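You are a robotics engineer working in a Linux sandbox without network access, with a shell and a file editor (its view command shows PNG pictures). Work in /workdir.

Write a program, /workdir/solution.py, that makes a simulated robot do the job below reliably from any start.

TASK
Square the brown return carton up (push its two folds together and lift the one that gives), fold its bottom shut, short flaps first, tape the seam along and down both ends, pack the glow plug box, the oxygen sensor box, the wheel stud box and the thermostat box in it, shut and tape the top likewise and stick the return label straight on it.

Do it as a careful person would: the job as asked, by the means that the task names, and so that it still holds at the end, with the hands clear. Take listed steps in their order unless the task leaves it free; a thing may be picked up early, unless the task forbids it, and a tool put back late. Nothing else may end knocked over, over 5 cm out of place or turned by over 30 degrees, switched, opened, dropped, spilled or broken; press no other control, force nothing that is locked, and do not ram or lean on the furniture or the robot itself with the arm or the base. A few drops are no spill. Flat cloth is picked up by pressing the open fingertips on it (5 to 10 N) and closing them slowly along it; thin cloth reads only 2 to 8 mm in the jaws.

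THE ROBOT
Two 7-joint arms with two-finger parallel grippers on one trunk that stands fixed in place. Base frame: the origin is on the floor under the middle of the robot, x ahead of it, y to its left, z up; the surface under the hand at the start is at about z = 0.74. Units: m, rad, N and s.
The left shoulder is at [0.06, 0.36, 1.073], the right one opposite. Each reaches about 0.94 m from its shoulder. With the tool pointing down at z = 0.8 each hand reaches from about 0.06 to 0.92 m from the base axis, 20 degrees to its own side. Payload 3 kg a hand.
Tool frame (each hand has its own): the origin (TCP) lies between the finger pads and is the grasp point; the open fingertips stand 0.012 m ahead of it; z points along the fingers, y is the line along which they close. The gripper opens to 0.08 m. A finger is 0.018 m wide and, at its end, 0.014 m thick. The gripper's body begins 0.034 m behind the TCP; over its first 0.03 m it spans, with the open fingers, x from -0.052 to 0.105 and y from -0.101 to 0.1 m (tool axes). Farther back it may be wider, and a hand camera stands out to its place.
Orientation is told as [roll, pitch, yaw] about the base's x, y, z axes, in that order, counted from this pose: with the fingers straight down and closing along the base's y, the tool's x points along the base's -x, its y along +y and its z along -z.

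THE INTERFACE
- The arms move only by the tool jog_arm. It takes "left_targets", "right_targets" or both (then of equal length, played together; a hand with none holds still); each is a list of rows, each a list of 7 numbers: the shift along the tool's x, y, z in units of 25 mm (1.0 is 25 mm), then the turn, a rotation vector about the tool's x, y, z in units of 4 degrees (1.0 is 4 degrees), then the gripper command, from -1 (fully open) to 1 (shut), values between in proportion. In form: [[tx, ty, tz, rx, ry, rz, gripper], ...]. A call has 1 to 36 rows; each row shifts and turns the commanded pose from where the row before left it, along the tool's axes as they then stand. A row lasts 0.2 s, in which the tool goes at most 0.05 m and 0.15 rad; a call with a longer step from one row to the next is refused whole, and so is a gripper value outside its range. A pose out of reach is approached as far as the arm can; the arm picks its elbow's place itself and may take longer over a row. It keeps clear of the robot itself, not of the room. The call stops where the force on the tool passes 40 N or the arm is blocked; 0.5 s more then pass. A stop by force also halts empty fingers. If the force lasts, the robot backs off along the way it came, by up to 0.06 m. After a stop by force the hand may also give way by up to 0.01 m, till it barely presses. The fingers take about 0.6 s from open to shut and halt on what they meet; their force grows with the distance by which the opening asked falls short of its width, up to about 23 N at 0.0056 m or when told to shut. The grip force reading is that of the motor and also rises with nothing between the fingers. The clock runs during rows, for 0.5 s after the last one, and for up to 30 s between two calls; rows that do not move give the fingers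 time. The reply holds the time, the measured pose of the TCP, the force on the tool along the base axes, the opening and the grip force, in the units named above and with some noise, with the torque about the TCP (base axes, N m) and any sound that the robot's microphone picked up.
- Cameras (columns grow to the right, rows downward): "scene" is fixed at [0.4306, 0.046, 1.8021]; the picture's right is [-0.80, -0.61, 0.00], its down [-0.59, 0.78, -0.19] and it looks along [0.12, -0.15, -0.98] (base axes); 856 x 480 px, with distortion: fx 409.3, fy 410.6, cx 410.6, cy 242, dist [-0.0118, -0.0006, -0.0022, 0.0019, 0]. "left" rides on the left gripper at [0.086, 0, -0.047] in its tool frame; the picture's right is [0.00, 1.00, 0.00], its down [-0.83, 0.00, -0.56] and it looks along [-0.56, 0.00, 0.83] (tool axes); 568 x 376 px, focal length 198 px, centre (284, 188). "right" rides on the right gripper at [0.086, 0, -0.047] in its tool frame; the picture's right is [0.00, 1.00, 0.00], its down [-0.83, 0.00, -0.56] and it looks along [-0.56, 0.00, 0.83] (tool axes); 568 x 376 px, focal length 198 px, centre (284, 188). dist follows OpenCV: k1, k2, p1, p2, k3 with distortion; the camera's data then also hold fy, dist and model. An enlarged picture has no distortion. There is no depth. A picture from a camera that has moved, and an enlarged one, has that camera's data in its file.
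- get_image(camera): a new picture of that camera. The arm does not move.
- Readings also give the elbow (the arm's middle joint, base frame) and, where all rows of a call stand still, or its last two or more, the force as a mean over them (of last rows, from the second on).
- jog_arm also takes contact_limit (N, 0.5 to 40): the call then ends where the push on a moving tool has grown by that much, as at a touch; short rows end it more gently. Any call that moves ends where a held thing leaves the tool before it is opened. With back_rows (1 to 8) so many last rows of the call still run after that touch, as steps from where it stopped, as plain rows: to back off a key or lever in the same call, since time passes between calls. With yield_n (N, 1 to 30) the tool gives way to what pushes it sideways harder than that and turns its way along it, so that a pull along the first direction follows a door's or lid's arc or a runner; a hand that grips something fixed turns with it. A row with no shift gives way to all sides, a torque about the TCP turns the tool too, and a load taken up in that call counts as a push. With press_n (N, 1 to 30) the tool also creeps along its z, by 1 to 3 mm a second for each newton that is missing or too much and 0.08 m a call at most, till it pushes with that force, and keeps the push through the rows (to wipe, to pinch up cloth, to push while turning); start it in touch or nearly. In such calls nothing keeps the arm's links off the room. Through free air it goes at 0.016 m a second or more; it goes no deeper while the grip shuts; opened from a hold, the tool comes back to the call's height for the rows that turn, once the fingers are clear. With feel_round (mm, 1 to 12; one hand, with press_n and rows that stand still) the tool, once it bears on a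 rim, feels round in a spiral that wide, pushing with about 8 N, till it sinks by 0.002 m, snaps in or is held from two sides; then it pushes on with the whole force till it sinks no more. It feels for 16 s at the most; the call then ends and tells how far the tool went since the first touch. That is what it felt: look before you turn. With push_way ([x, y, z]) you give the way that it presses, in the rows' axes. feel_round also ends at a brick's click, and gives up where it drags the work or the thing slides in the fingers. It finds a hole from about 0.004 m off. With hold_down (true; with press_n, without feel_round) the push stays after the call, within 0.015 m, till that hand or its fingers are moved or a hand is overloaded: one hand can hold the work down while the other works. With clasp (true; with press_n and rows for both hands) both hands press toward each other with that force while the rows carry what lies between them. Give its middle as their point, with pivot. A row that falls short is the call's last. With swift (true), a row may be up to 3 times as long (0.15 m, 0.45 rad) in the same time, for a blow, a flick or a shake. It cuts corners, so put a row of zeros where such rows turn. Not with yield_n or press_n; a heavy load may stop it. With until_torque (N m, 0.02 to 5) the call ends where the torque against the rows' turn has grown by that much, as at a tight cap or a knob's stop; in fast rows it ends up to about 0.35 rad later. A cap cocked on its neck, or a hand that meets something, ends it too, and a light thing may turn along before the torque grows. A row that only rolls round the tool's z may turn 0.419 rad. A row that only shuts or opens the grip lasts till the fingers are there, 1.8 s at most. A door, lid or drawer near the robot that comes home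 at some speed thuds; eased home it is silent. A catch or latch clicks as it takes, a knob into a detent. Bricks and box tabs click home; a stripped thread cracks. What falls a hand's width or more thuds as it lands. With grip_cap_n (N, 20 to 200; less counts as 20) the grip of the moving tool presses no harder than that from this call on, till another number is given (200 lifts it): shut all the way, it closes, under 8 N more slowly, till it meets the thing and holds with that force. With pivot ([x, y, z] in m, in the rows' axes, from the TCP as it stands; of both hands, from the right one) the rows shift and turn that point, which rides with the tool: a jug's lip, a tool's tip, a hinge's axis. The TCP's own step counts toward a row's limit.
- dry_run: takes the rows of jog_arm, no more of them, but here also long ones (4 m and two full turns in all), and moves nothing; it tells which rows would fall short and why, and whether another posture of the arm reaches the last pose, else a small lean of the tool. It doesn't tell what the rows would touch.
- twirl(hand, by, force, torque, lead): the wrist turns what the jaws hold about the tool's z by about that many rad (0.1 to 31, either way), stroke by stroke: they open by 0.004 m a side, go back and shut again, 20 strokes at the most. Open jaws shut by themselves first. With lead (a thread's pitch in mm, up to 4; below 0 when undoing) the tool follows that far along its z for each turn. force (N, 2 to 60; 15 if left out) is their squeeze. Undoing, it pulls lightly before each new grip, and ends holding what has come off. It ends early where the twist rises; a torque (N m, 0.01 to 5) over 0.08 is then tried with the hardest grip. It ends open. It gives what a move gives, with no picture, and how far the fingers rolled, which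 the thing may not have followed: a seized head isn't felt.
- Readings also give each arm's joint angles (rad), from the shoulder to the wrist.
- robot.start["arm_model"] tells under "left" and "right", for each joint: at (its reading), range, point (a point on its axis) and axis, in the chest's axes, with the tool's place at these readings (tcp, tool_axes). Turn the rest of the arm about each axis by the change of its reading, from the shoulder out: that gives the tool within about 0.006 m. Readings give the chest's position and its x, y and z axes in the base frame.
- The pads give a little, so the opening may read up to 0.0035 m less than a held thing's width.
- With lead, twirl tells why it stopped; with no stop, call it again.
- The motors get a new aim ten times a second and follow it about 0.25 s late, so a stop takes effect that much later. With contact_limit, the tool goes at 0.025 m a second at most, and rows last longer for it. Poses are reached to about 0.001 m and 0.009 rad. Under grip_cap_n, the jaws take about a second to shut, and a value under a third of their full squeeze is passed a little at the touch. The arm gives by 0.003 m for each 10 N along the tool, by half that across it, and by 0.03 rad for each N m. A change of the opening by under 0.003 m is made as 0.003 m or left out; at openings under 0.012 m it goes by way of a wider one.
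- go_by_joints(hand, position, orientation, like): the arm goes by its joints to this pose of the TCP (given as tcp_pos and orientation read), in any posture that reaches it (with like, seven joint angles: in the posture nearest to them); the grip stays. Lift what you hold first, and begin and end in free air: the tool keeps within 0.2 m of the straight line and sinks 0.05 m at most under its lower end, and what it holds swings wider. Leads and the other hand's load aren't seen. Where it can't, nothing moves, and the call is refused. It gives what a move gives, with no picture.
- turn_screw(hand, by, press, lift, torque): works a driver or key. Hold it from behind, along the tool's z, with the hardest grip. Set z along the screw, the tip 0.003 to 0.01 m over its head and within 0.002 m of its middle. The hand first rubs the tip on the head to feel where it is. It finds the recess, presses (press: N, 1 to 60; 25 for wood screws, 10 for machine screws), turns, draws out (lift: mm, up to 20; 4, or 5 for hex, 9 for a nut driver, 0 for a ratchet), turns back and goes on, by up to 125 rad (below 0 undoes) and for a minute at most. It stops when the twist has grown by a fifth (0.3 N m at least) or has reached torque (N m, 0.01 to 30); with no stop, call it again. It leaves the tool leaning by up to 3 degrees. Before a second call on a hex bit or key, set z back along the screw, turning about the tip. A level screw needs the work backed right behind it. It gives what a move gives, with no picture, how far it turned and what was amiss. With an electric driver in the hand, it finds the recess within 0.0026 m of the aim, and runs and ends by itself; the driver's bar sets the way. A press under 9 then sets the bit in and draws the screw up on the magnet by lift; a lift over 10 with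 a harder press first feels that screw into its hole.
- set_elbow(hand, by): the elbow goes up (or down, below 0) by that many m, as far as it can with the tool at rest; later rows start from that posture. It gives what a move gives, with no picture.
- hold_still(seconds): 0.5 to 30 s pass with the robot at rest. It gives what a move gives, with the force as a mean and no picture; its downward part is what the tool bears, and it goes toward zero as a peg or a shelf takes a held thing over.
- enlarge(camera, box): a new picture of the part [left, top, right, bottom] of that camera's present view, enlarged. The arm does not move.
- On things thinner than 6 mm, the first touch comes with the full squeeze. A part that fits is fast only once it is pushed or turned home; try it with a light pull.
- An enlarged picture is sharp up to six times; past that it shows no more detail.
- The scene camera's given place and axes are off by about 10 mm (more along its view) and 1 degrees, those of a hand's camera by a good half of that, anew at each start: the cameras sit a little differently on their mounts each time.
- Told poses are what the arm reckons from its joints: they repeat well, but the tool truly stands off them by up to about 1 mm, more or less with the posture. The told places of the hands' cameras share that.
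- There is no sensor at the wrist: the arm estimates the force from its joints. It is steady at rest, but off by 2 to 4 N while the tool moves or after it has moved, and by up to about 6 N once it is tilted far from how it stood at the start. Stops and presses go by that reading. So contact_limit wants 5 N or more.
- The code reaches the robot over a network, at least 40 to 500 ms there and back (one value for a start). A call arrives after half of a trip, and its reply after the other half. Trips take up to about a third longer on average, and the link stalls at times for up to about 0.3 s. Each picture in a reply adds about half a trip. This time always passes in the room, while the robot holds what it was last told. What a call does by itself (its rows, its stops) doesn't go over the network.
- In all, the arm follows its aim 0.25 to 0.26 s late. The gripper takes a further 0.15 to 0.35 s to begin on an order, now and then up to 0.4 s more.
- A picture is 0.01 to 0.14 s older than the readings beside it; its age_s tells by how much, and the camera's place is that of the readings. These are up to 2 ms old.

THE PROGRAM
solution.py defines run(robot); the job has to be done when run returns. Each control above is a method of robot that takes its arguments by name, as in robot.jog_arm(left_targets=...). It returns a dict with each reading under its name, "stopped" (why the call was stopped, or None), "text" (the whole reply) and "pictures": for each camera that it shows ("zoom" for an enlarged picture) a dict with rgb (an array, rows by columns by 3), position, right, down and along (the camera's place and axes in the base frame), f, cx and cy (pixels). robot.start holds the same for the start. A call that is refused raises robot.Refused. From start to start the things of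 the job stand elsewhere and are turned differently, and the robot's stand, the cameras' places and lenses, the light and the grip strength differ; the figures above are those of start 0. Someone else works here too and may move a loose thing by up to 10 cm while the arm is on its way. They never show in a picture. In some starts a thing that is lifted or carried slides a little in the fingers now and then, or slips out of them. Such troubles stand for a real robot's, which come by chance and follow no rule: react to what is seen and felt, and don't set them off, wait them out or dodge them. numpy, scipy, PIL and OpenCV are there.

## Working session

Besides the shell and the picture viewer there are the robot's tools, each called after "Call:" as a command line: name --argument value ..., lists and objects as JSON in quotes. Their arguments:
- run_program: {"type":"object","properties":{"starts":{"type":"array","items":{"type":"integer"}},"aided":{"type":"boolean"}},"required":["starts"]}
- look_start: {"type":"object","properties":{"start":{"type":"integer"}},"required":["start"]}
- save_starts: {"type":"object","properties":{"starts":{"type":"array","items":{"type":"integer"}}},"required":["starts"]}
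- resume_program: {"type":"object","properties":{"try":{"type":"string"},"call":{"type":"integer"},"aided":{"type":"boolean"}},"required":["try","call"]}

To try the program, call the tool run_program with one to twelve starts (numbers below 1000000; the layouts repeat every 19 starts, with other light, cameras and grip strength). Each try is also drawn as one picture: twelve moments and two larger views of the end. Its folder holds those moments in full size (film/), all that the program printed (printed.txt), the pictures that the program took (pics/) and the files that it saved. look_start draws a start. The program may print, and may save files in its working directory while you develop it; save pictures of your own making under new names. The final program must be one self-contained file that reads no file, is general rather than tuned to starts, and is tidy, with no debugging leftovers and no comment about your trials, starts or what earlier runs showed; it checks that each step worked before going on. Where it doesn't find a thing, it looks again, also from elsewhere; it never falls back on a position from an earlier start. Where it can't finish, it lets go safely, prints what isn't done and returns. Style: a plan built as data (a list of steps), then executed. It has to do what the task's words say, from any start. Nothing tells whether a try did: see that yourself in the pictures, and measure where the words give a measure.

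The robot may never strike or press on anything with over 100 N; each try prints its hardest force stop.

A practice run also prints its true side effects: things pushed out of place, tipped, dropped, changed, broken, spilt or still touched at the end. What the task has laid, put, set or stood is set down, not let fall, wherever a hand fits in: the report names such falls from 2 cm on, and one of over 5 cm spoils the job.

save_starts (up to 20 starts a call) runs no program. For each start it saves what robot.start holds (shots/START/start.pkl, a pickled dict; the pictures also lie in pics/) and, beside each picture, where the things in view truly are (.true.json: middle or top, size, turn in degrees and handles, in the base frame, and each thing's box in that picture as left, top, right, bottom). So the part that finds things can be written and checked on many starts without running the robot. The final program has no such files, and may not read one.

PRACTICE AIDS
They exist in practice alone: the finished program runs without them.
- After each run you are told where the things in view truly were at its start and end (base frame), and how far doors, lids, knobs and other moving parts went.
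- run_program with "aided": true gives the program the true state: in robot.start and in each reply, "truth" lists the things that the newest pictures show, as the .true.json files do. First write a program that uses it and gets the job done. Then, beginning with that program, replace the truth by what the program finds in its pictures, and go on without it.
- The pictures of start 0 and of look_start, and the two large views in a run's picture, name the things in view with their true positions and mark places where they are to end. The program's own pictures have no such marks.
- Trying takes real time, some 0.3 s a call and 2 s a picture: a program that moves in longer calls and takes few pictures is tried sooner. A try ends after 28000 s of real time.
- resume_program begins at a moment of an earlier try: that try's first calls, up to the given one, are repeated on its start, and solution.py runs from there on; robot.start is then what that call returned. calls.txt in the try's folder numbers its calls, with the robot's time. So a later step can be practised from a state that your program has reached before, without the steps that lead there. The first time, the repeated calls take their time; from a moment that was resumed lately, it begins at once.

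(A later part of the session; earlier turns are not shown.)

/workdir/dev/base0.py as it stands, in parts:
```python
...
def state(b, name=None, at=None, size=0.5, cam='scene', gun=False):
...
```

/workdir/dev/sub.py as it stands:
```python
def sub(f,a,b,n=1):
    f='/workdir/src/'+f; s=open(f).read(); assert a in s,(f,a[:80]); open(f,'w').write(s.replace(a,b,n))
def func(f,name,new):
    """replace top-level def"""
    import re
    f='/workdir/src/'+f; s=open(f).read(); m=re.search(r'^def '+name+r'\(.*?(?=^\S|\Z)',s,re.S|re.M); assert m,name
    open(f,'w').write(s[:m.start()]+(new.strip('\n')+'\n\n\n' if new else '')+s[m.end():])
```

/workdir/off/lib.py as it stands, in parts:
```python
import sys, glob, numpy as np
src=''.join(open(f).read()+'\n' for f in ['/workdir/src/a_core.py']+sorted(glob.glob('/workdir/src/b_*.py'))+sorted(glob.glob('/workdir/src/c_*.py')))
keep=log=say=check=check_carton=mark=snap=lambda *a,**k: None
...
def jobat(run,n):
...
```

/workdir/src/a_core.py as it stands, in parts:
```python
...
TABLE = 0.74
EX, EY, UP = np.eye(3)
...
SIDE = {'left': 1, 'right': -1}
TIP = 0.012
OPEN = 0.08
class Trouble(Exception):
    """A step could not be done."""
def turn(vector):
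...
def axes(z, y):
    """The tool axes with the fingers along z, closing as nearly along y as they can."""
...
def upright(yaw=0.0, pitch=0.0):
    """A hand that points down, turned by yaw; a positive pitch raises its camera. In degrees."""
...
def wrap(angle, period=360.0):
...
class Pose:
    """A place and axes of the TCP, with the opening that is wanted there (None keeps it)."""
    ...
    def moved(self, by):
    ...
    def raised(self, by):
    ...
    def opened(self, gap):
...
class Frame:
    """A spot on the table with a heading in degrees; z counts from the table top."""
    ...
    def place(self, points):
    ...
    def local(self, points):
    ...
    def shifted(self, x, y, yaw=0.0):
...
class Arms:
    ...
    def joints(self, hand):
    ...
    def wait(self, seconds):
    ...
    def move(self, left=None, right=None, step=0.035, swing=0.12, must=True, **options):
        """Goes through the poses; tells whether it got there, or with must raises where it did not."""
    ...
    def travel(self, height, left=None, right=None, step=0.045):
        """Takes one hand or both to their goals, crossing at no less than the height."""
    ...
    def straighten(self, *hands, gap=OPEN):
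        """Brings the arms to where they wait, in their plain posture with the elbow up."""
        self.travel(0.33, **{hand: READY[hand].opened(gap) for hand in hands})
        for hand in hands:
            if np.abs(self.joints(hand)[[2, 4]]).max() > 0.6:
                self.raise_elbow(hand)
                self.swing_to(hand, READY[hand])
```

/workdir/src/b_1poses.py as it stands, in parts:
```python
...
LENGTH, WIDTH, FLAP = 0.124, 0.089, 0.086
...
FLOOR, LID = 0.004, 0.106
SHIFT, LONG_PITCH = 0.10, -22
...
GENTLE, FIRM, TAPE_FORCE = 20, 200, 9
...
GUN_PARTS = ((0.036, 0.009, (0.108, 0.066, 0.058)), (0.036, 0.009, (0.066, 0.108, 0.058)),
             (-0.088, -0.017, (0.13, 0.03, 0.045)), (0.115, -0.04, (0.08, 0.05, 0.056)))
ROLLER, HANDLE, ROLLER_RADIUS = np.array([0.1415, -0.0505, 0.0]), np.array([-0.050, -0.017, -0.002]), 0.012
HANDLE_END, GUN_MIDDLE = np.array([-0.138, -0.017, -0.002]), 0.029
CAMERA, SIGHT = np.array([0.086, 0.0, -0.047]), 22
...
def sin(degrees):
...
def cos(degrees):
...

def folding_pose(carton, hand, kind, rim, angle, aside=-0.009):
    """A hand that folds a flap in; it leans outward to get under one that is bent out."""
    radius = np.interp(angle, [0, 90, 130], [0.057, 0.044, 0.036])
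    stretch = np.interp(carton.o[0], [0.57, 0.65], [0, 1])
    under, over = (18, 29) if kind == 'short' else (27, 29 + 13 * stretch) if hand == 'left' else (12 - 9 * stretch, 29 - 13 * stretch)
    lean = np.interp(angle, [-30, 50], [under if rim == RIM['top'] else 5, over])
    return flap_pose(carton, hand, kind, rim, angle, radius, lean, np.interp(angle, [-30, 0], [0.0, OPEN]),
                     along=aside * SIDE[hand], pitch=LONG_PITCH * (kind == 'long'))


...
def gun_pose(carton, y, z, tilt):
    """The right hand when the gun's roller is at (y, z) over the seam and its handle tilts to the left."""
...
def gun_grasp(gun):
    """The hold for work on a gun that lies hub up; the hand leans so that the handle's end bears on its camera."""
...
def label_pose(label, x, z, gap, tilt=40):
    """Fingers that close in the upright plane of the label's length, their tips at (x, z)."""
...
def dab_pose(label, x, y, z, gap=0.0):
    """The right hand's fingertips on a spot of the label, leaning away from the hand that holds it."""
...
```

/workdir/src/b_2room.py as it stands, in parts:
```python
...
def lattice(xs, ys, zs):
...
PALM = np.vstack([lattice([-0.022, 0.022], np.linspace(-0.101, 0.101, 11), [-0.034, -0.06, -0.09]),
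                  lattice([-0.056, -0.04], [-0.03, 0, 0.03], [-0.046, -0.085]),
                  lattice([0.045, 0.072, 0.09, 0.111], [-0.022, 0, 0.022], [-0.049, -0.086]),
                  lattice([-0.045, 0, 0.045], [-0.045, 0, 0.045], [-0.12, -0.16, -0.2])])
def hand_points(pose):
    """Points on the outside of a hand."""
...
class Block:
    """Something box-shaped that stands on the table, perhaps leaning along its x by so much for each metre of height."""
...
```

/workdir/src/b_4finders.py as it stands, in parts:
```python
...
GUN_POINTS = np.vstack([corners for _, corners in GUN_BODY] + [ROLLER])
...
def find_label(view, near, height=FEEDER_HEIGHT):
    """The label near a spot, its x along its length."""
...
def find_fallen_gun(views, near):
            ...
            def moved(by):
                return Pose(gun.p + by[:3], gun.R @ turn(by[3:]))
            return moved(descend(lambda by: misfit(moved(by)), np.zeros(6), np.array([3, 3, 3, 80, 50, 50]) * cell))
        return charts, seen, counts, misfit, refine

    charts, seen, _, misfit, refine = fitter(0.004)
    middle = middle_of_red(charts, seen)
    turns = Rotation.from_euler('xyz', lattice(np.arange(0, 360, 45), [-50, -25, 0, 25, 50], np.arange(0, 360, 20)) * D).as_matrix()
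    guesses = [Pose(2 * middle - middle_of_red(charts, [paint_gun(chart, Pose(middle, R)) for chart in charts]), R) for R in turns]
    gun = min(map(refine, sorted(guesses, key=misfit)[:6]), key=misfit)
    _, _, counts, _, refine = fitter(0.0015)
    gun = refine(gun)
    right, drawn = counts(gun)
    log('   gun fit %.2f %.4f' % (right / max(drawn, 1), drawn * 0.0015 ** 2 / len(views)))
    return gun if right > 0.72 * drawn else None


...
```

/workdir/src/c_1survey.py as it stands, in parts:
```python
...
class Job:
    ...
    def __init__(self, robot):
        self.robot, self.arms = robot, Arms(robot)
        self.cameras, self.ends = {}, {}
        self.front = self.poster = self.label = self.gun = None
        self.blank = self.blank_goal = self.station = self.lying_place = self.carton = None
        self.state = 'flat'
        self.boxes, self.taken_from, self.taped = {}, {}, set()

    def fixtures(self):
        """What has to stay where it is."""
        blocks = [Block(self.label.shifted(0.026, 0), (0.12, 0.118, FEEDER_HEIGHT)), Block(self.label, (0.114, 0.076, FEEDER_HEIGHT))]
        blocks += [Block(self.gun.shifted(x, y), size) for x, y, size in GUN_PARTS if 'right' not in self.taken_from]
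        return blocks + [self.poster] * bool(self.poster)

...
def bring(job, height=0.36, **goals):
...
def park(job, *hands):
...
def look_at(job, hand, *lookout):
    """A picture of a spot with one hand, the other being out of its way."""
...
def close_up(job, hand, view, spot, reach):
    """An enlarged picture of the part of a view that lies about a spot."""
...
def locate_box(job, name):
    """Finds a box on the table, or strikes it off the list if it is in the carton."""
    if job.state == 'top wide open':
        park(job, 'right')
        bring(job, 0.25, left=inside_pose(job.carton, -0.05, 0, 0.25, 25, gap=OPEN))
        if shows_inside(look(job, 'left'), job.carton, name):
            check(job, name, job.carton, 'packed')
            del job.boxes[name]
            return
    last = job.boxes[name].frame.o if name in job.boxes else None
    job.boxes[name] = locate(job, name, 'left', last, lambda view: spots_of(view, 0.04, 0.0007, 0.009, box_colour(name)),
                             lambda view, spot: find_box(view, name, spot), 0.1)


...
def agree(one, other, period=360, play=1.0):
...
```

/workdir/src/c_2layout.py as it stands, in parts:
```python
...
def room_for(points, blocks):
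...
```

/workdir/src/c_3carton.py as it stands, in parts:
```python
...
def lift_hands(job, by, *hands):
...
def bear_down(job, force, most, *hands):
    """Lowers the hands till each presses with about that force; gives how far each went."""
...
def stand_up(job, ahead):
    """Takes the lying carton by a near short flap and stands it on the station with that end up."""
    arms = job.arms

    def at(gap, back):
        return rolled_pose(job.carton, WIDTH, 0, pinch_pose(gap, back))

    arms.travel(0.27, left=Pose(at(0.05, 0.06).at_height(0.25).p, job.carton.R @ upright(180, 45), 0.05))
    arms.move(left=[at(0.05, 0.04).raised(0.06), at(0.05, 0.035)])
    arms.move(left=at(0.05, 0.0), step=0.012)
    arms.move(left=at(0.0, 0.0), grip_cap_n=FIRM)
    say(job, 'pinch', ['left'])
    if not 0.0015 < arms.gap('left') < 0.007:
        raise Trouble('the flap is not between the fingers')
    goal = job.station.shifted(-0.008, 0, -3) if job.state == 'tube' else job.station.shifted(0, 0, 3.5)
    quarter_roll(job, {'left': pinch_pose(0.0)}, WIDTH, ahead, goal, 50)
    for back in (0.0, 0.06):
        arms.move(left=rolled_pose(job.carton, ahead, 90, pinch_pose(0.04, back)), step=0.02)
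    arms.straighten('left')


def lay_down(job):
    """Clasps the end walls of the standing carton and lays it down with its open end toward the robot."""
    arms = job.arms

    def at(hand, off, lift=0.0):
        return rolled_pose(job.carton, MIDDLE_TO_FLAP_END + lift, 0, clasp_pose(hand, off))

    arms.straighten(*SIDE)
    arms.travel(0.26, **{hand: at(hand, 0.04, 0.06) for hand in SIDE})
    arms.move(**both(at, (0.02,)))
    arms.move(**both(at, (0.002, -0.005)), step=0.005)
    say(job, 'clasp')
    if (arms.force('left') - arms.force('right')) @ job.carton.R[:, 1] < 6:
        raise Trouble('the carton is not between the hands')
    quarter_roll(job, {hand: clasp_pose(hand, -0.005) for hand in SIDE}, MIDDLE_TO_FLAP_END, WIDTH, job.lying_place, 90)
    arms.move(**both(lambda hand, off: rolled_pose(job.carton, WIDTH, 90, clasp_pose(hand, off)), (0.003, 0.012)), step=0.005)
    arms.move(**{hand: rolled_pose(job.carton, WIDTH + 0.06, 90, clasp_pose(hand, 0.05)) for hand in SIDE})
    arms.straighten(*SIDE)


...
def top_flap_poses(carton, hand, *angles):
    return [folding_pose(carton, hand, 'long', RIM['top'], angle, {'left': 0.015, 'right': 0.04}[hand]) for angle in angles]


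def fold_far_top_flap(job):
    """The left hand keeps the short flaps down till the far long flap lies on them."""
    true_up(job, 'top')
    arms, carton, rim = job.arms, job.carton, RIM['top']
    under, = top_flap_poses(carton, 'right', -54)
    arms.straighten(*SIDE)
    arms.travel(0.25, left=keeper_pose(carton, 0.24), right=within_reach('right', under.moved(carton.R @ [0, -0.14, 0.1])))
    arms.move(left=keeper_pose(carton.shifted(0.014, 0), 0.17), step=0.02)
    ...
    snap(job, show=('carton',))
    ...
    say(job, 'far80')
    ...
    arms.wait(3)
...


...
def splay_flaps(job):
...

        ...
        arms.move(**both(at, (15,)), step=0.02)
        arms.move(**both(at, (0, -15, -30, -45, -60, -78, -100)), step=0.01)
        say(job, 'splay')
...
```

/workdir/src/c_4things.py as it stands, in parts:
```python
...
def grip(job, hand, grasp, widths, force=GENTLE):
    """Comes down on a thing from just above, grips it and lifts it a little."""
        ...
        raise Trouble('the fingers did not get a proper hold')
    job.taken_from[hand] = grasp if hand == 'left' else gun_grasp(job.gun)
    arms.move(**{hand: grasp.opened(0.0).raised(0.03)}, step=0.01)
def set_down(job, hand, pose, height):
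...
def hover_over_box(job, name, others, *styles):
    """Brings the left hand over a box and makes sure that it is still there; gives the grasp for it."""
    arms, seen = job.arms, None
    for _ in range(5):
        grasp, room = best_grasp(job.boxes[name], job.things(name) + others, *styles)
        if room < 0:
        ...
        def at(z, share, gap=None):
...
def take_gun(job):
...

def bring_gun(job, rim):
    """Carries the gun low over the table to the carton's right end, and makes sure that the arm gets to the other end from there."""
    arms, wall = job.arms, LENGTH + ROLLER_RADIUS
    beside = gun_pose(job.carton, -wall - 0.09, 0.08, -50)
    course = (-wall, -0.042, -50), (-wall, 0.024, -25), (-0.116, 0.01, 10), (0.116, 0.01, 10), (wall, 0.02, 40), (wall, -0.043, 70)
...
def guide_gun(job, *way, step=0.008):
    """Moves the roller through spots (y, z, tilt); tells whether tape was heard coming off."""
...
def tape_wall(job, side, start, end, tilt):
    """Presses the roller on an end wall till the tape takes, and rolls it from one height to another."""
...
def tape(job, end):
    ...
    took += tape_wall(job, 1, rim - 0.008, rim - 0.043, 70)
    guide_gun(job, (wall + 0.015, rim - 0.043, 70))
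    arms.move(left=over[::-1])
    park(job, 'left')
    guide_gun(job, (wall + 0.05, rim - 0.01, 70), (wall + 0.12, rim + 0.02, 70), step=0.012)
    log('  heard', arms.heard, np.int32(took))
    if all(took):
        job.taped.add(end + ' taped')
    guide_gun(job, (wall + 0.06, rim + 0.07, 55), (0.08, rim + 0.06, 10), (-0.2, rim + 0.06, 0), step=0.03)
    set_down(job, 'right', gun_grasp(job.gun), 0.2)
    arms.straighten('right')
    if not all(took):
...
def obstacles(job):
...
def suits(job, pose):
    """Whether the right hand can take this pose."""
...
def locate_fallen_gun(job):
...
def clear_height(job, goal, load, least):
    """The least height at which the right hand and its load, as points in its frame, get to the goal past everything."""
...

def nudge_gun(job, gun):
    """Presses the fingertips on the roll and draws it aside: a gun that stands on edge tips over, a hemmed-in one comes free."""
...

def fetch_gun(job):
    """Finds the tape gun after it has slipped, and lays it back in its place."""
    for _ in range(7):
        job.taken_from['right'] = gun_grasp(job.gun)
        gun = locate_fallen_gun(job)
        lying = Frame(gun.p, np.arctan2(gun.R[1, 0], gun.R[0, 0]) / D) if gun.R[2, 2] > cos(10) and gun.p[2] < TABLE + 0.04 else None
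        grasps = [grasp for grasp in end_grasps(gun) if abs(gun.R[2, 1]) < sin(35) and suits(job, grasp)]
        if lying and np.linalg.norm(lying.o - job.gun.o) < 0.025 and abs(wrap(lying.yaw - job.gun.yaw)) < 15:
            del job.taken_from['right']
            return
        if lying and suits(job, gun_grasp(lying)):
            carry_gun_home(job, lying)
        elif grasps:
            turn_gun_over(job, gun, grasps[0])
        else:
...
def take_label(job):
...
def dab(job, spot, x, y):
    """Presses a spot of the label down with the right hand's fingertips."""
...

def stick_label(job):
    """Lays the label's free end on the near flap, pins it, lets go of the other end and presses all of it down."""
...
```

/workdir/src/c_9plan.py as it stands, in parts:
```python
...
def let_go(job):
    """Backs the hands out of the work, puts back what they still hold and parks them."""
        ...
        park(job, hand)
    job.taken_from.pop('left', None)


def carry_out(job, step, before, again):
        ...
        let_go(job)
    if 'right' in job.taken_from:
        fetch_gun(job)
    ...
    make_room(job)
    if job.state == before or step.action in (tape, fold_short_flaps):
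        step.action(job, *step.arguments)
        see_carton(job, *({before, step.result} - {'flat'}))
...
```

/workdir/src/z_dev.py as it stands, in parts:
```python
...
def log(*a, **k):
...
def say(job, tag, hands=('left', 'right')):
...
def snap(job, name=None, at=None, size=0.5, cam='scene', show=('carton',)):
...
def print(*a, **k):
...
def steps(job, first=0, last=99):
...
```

```bash
cd /workdir/src; cat > /tmp/e.py <<'E'
exec(open('/workdir/dev/sub.py').read())
f='a_core.py'
sub(f,"if np.abs(self.joints(hand)[[2, 4]]).max() > 0.6:","if np.abs(self.joints(hand)[[2, 4]]).max() > 0.25:")
f='b_1poses.py'
sub(f,"HANDLE_END, GUN_MIDDLE = np.array([-0.138, -0.017, -0.002]), 0.029","HANDLE_END, ROLL, GUN_MIDDLE = np.array([-0.138, -0.017, -0.002]), np.array([0.036, 0.009, 0.0]), 0.029")
sub(f,"def folding_pose(carton, hand, kind, rim, angle, aside=-0.009):","def folding_pose(carton, hand, kind, rim, angle, aside=-0.009, pitch=LONG_PITCH):")
sub(f,"along=aside * SIDE[hand], pitch=LONG_PITCH * (kind == 'long'))","along=aside * SIDE[hand], pitch=pitch * (kind == 'long'))")
func(f,'end_grasps','''def grasps_across(gun, spot, across, back, gap):
    """The ways to take a gun, given by its middle and axes, at a spot or so far short of it, without the hand's body meeting the gun."""
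    parts = [Block(Frame((x, y), 0), np.multiply(size, [1, 1, 0.5])) for x, y, size in GUN_PARTS]
    turns = [axes(across * across[2] - UP, side * across) @ turn(EY * pitch * D) for pitch in (0, 20, -20, 40, -40) for side in (1, -1)]
    grasps = [Pose(gun.p + gun.R @ spot - R[:, 2] * back, R, gap) for R in turns if abs(across[2]) < sin(35)]
    return [grasp for grasp in grasps if room_for((PALM @ grasp.R.T + grasp.p - gun.p) @ gun.R + UP * TABLE, parts) > 0.006]


def tipped_pose(gun, grasp, place, by):
    """The hand on the roll of a gun on edge when the gun, turned by so much, leans far enough to fall on the place with its hub up."""
    face, Q = gun.R[:, 2], turn(UP * by * D)
    level = face * [1, 1, 0] / np.hypot(*face[:2])
    R = Q @ turn(np.cross(level, UP) * (48 * D - np.arcsin(face[2])))
    return Pose(place.at(*ROLL[:2], 0.056) + Q @ level * 0.032 + R @ (grasp.p - gun.p - gun.R @ ROLL), R @ grasp.R, OPEN)
''')
f='c_3carton.py'
sub(f,"{'left': 0.015, 'right': 0.04}[hand]) for","*{'left': (0.015, -8), 'right': (0.04, LONG_PITCH)}[hand]) for")
sub(f,"""    arms.travel(0.27, left=Pose(at(0.05, 0.06)""","""    park(job, 'right')
    arms.travel(0.27, left=Pose(at(0.05, 0.06)""")
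sub(f,"""    arms.straighten(*SIDE)
    arms.travel(0.26, **{hand: at(hand, 0.04, 0.06)""","""    arms.travel(0.26, **{hand: at(hand, 0.04, 0.06)""")
sub(f,"""    arms.straighten(*SIDE)
    arms.travel(0.25, left=keeper_pose""","""    arms.travel(0.25, left=keeper_pose""")
sub(f,"(0, -15, -30, -45, -60, -78, -100)), step=0.01)","(0, -15, -30, -45, -60, -78, -100)), step=0.01, contact_limit=22)")
f='c_1survey.py'
sub(f,"        self.state = 'flat'\n","        self.state, self.label_laid = 'flat', False\n")
f='c_9plan.py'
sub(f,"""step.action in (tape, fold_short_flaps):
""","""step.action in (tape, fold_short_flaps, splay_flaps):
        job.arms.straighten(*SIDE)
""")
f='c_4things.py'
sub(f,"""    arms, seen = job.arms, None
""","""    arms, seen = job.arms, None
    park(job, 'right')
""")
func(f,'bring_gun','')
sub(f,"""    bring_gun(job, rim)
    guide_gun(job, (-wall - 0.04, rim - 0.03, -50), step=0.02)
    took = tape_wall(job, -1, rim - 0.042, rim - 0.006, -50)
""","""    arms.travel(0.085, right=gun_pose(carton, -wall - 0.08, 0.06, -15), step=0.03)
    guide_gun(job, (-wall - 0.04, rim - 0.03, -50), step=0.02)
    say(job, 'beside', ['right'])
    took = tape_wall(job, -1, rim - 0.042, rim - 0.006, -50)
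    if not any(took):
        guide_gun(job, (-wall - 0.07, rim, -50), step=0.02)
        raise Trouble('the roller does not meet the carton where it should')
""")
sub(f,"""    guide_gun(job, (wall + 0.015, rim - 0.043, 70))
    arms.move(left=over[::-1])
""","""    if all(took):
        job.taped.add(end + ' taped')
    guide_gun(job, (wall + 0.015, rim - 0.043, 70), (wall + 0.015, rim + 0.006, 70))
    arms.move(left=over[::-1])
""")
sub(f,"""    guide_gun(job, (wall + 0.05, rim - 0.01, 70), (wall + 0.12, rim + 0.02, 70), step=0.012)
    log('  heard', arms.heard, np.int32(took))
    if all(took):
        job.taped.add(end + ' taped')
""","""    guide_gun(job, (wall + 0.12, rim + 0.02, 70), step=0.012)
    log('  heard', arms.heard, np.int32(took))
""")
func(f,'nudge_gun','''def tip_gun(job, grasp, tipped):
    """Takes a gun that stands on edge by its roll, and leans it over in its place."""
    arms = job.arms
    arms.travel(0.36, right=grasp.moved(grasp.R[:, 2] * -0.05))
    grip(job, 'right', grasp, np.arange(0.046, 0.061, 0.005))
    above = tipped.opened(0.0).raised(0.03)
    arms.travel(clear_height(job, above, lattice([-0.19, 0, 0.19], [-0.03, 0.03], [0, 0.1]), 0.13), right=above, step=0.025)
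    arms.move(right=above.raised(-0.03), step=0.005, contact_limit=9, must=False)
    say(job, 'tipped', ['right'])
    arms.move(right=arms.aim['right'].opened(OPEN))
    arms.move(right=arms.aim['right'].moved(tipped.R[:, 2] * -0.05), step=0.01)


def nudge_gun(job, gun):
    """Presses the fingertips on the roll of a hemmed-in gun and draws it to where it can be taken."""
    def merit(way):
        there = gun.moved(way)
        room = room_for(GUN_POINTS @ gun.R.T + there.p, obstacles(job))
        return (min(room, 0.08) + 0.1 * bool(room > 0.01 and remedy(job, there)) - 0.2 * np.linalg.norm(there.p - job.gun.o)
                - 5 * max(0, job.front + 0.07 - there.p[0], job.ends['right'] + 0.07 - there.p[1]))

    way, face = max((turn(UP * yaw * D) @ EX * far for yaw in range(0, 360, 45) for far in (0.07, 0.14)), key=merit), gun.R[:, 2]
    top = gun.p + gun.R @ ROLL + UP * (0.053 * np.hypot(*face[:2]) + 0.028 * abs(face[2]) + 0.012)
    leans = [turn(turn(UP * side * D) @ EX * lean * D) @ upright(yaw)
             for lean in (0, 20, 35) for side in range(0, 360 if lean else 1, 45) for yaw in (0, 45, -45, 90, -90, 135)]
    pose = next((pose for pose in (Pose(top - R[:, 2] * TIP, R, 0.0) for R in leans) if suits(job, pose) and suits(job, pose.moved(way))), None)
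    if pose is None:
        raise Trouble('the hand does not get at the tape gun')
    job.arms.travel(0.36, right=pose.raised(0.02))
    job.arms.move(right=pose, step=0.008)
    bear_down(job, 10, 0.03, 'right')
    job.arms.move(right=job.arms.aim['right'].moved(way), step=0.008)
    say(job, 'nudged', ['right'])
    lift_hands(job, 0.05, 'right')


def lying_frame(gun):
    """The spot and heading of a gun, if it lies flat with its hub up."""
    return Frame(gun.p, np.arctan2(gun.R[1, 0], gun.R[0, 0]) / D) if gun.R[2, 2] > cos(12) and gun.p[2] < TABLE + 0.04 else None


def remedy(job, gun):
    """The way to bring a gun from this pose back to its place, with its arguments, if the hand has room for any."""
    lying = lying_frame(gun)
    if lying and suits(job, gun_grasp(lying)):
        return carry_gun_home, lying
    for grasp in grasps_across(gun, HANDLE_END, gun.R[:, 1], 0, 0.046):
        if suits(job, grasp):
            return turn_gun_over, gun, grasp
    back = wrap(job.gun.yaw - np.arctan2(gun.R[1, 0], gun.R[0, 0]) / D)
    for grasp in (grasp for grasp in grasps_across(gun, ROLL, gun.R[:, 2], 0.042, OPEN) if suits(job, grasp)):
        for by in sorted(range(-180, 180, 30), key=abs):
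            tipped = tipped_pose(gun, grasp, job.gun, back + by)
            if suits(job, tipped) and suits(job, tipped.moved(tipped.R[:, 2] * -0.05)):
                return tip_gun, grasp, tipped
    return None
''')
func(f,'fetch_gun','''def fetch_gun(job):
    """Finds the tape gun after it has slipped, and lays it back in its place."""
    for _ in range(7):
        job.taken_from['right'] = gun_grasp(job.gun)
        gun = locate_fallen_gun(job)
        if lying_frame(gun) and agree(lying_frame(gun), job.gun, play=2.5):
            del job.taken_from['right']
            return
        action, *arguments = remedy(job, gun) or (nudge_gun, gun)
        log('  ', action.__name__)
        action(job, *arguments)
        job.arms.straighten('right')
    raise Trouble('the tape gun is not back in its place')
''')
func(f,'stick_label','''def lay_label(job, spot):
    """Lays the label's free end on the spot, pins it there and lets go of the other end."""
    arms = job.arms
    arms.travel(0.25, left=label_pose(spot, -0.004, LID + 0.11, 0.0), step=0.025)
    arms.move(left=label_pose(spot, -0.004, LID + 0.075, 0.0), step=0.01)
    arms.move(left=[label_pose(spot, x, LID + z, 0.0, tilt) for x, z, tilt in ((-0.022, 0.05, 43), (-0.031, 0.03, 46))], step=0.004)
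    job.label_laid = True
    arms.travel(0.25, right=dab_pose(spot, 0.1, 0, LID + 0.06))
    dab(job, spot, 0.042, 0)
    arms.move(left=label_pose(spot, -0.027, LID + 0.035, 0.014, 46))
    arms.move(left=label_pose(spot, -0.085, LID + 0.033, 0.014, 46), step=0.004)


def stick_label(job):
    """Lays the label along the near flap, presses all of it down and checks that it lies straight."""
    spot = job.carton.shifted(-0.043, 0.006, -90)
    if not job.label_laid:
        take_label(job)
        lay_label(job, spot)
    park(job, 'left')
    bring(job, LID + 0.05, right=dab_pose(spot, 0.01, 0, LID + 0.04))
    for x, y in ((0.01, 0), (-0.02, 0), (-0.045, 0.02), (-0.045, -0.02), (0.045, -0.02), (0.045, 0.02)):
        dab(job, spot, x, y)
    middle = spot.at(0, 0, LID)
    seen = find_label(close_up(job, 'right', look_at(job, 'right', middle, 0.42), middle, 0.13), middle, LID)
    log('label', seen and (np.round(spot.local(seen.o) * 1000), round(wrap(seen.yaw - spot.yaw, 180), 1)))
    job.label_laid = seen is not None
    if seen is None or abs(wrap(seen.yaw - spot.yaw, 180)) > 7:
        raise Trouble('the label does not lie straight on the carton')
''')
E
python3 /tmp/e.py; grep -n "def guide_gun" -B6 c_4things.py
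cat > t5.py <<'E'
def script(job):
    steps(job, 0, 3)
    arms = job.arms; rng = np.random.default_rng(int(abs(job.robot.start['pictures']['scene']['position'][0])*1e6))
    carton = job.carton = job.station; wall = LENGTH + ROLLER_RADIUS; job.state = 'bottom folded'
    for k in range(3):
        log('== round', k)
        take_gun(job)
        arms.travel(0.085, right=gun_pose(carton, -wall - 0.08, 0.06, -15), step=0.03)
        spot = [(-0.216, 0.06, -15), (-0.176, 0.156, -50), (-0.176, 0.07, -50), (-0.2, 0.1, -35)][rng.integers(4)]
        arms.move(right=gun_pose(carton, *spot), must=False); log('drop', spot)
        arms.move(right=arms.aim['right'].opened(0.05)); arms.wait(1)
        for n in range(4):
            try: let_go(job); fetch_gun(job); break
            except Trouble as e:
                log('TROUBLE', e); snap(job, show=('gun',))
                if 'nowhere' in str(e) or n == 3: return
E
./B t0.py; cd ..; python3 - <<'E'
exec(open('/workdir/off/lib.py').read())
import time
j=jobat('099_start160',230); j.taken_from={'right':1}
for p,yaw,roll in (((-0.134,-0.019,0.046),85,90),((-0.134,-0.019,0.046),85,-90),((-0.088,0.133,0.046),92,90),((-0.088,0.133,0.046),92,-90),((0.1,0.1,0.029),-65,180),((0.05,0.1,0.029),114,0)):
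    g=Pose(j.gun.at(*p),turn(UP*yaw*D)@turn(EX*roll*D)); t=time.time(); r=remedy(j,g); print(r and r[0].__name__, r and r[0] is tip_gun and (r[1].p,r[1].R[:,2],r[2].p,r[2].R[:,2],hand_points(r[2])[:,2].min()-TABLE), round(time.time()-t,2))
E
```

```text
114-                job.arms.move(right=[gun_grasp(seen).raised(0.09), gun_grasp(seen).raised(0.05)])
115-                return grip(job, 'right', gun_grasp(seen), [0.023], FIRM)
116-        locate_gun(job)
117-    raise Trouble('the tape gun is not where it seems to be')
118-
119-
120:def guide_gun(job, *way, step=0.008):
tip_gun (array([ 0.63, -0.54,  0.84]), array([ 0., -0., -1.]), array([ 0.79, -0.51,  0.82]), array([ 0.71, -0.23, -0.67]), np.float64(0.031796298710056514)) 0.0
tip_gun (array([ 0.63, -0.54,  0.82]), array([-0.,  0., -1.]), array([ 0.79, -0.51,  0.82]), array([ 0.23,  0.71, -0.67]), np.float64(0.031796298710056514)) 0.0
tip_gun (array([ 0.64, -0.38,  0.84]), array([ 0.,  0., -1.]), array([ 0.79, -0.52,  0.82]), array([ 0.15, -0.73, -0.67]), np.float64(0.031796298710056514)) 0.0
tip_gun (array([ 0.64, -0.38,  0.82]), array([-0., -0., -1.]), array([ 0.79, -0.51,  0.82]), array([ 0.23,  0.71, -0.67]), np.float64(0.031796298710056514)) 0.0
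None None 0.0
None None 0.0src:34: RuntimeWarning: invalid value encountered in divide
```

```bash
cd /workdir/src; cat > /tmp/e.py <<'E'
exec(open('/workdir/dev/sub.py').read())
f='b_1poses.py'
sub(f,"""    turns = [axes(across * across[2] - UP, side * across) @ turn(EY * pitch * D) for pitch in (0, 20, -20, 40, -40) for side in (1, -1)]
""","""    turns = [axes(across * across[2] - UP, side * across) @ turn(EY * pitch * D)
             for pitch in (0, 20, -20, 40, -40) for side in (1, -1) if abs(across[2]) < sin(35)]
""")
sub(f,"for R in turns if abs(across[2]) < sin(35)]","for R in turns]")
f='c_1survey.py'
sub(f,"self.state, self.label_laid = 'flat', False","self.state, self.gun_away, self.label_laid = 'flat', False, False")
sub(f,"if 'right' not in self.taken_from]","if not self.gun_away]")
f='c_9plan.py'
sub(f,"    job.taken_from.pop('left', None)\n","    job.taken_from.clear()\n")
sub(f,"    if 'right' in job.taken_from:","    if job.gun_away:")
f='c_4things.py'
sub(f,"job.taken_from[hand] = grasp if hand == 'left' else gun_grasp(job.gun)","job.taken_from[hand] = grasp")
sub(f,"""                return grip(job, 'right', gun_grasp(seen), [0.023], FIRM)""","""                job.gun_away = True
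                return grip(job, 'right', gun_grasp(seen), [0.023], FIRM)""")
sub(f,"""    set_down(job, 'right', gun_grasp(job.gun), 0.2)
""","""    set_down(job, 'right', gun_grasp(job.gun), 0.1)
    job.gun_away = False
""")
sub(f,"""        job.taken_from['right'] = gun_grasp(job.gun)
""","")
sub(f,"""            del job.taken_from['right']
""","""            job.gun_away = False
""")
sub(f,"""    guide_gun(job, (-wall - 0.04, rim - 0.03, -50), step=0.02)
""","""    mishap(job, 0)
    guide_gun(job, (-wall - 0.04, rim - 0.03, -50), step=0.02)
    mishap(job, 1)
""")
sub(f,"""    guide_gun(job, (wall + 0.06, rim + 0.07, 55), (0.08, rim + 0.06, 10), (-0.2, rim + 0.06, 0), step=0.03)
""","""    mishap(job, 2)
    guide_gun(job, (wall + 0.05, rim + 0.05, 55), (0.08, rim + 0.04, 10), (-wall - 0.06, rim + 0.04, 0), (-wall - 0.1, 0.08, -5), step=0.03)
    mishap(job, 3)
""")
E
python3 /tmp/e.py; cat >> z_dev.py <<'E'
MISHAPS = []
def mishap(job, k):
    key = job.state.split()[0], k
    if key in MISHAPS:
        MISHAPS.remove(key); job.arms.move(right=job.arms.aim['right'].opened(0.05)); job.arms.wait(1); raise Trouble('INJECTED %s %d: the held thing left the tool' % key)
E
cat > t8.py <<'E'
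def script(job):
    rng = np.random.default_rng(int(abs(job.robot.start['pictures']['scene']['position'][0])*1e6))
    MISHAPS.append((['top', 'top', 'bottom'][rng.integers(3)], int([0, 1, 1, 1, 2, 3][rng.integers(6)])))
    steps(job)
E
./B t8.py; cat > ../dev/OV <<'E'
#!/bin/bash
cd /workdir; dev/LL | grep -E "^#####|TROUBLE|END|SLID|MOVED|REFUSED|!|^label|Error|_gun|from home|by joints" | grep -vE "heard: snap|TROUBLE a (move|swing)|MOVED red" | sed 's/ out of reach, approached as far as the arm can//;s/(1 is at the shoulder)//;s/ by as much as was asked//;s/!jog_arm //;s/see tape gun  from home//;s/  */ /g' | cut -c1-130
E
chmod +x ../dev/OV
```

```text
(no output)
```

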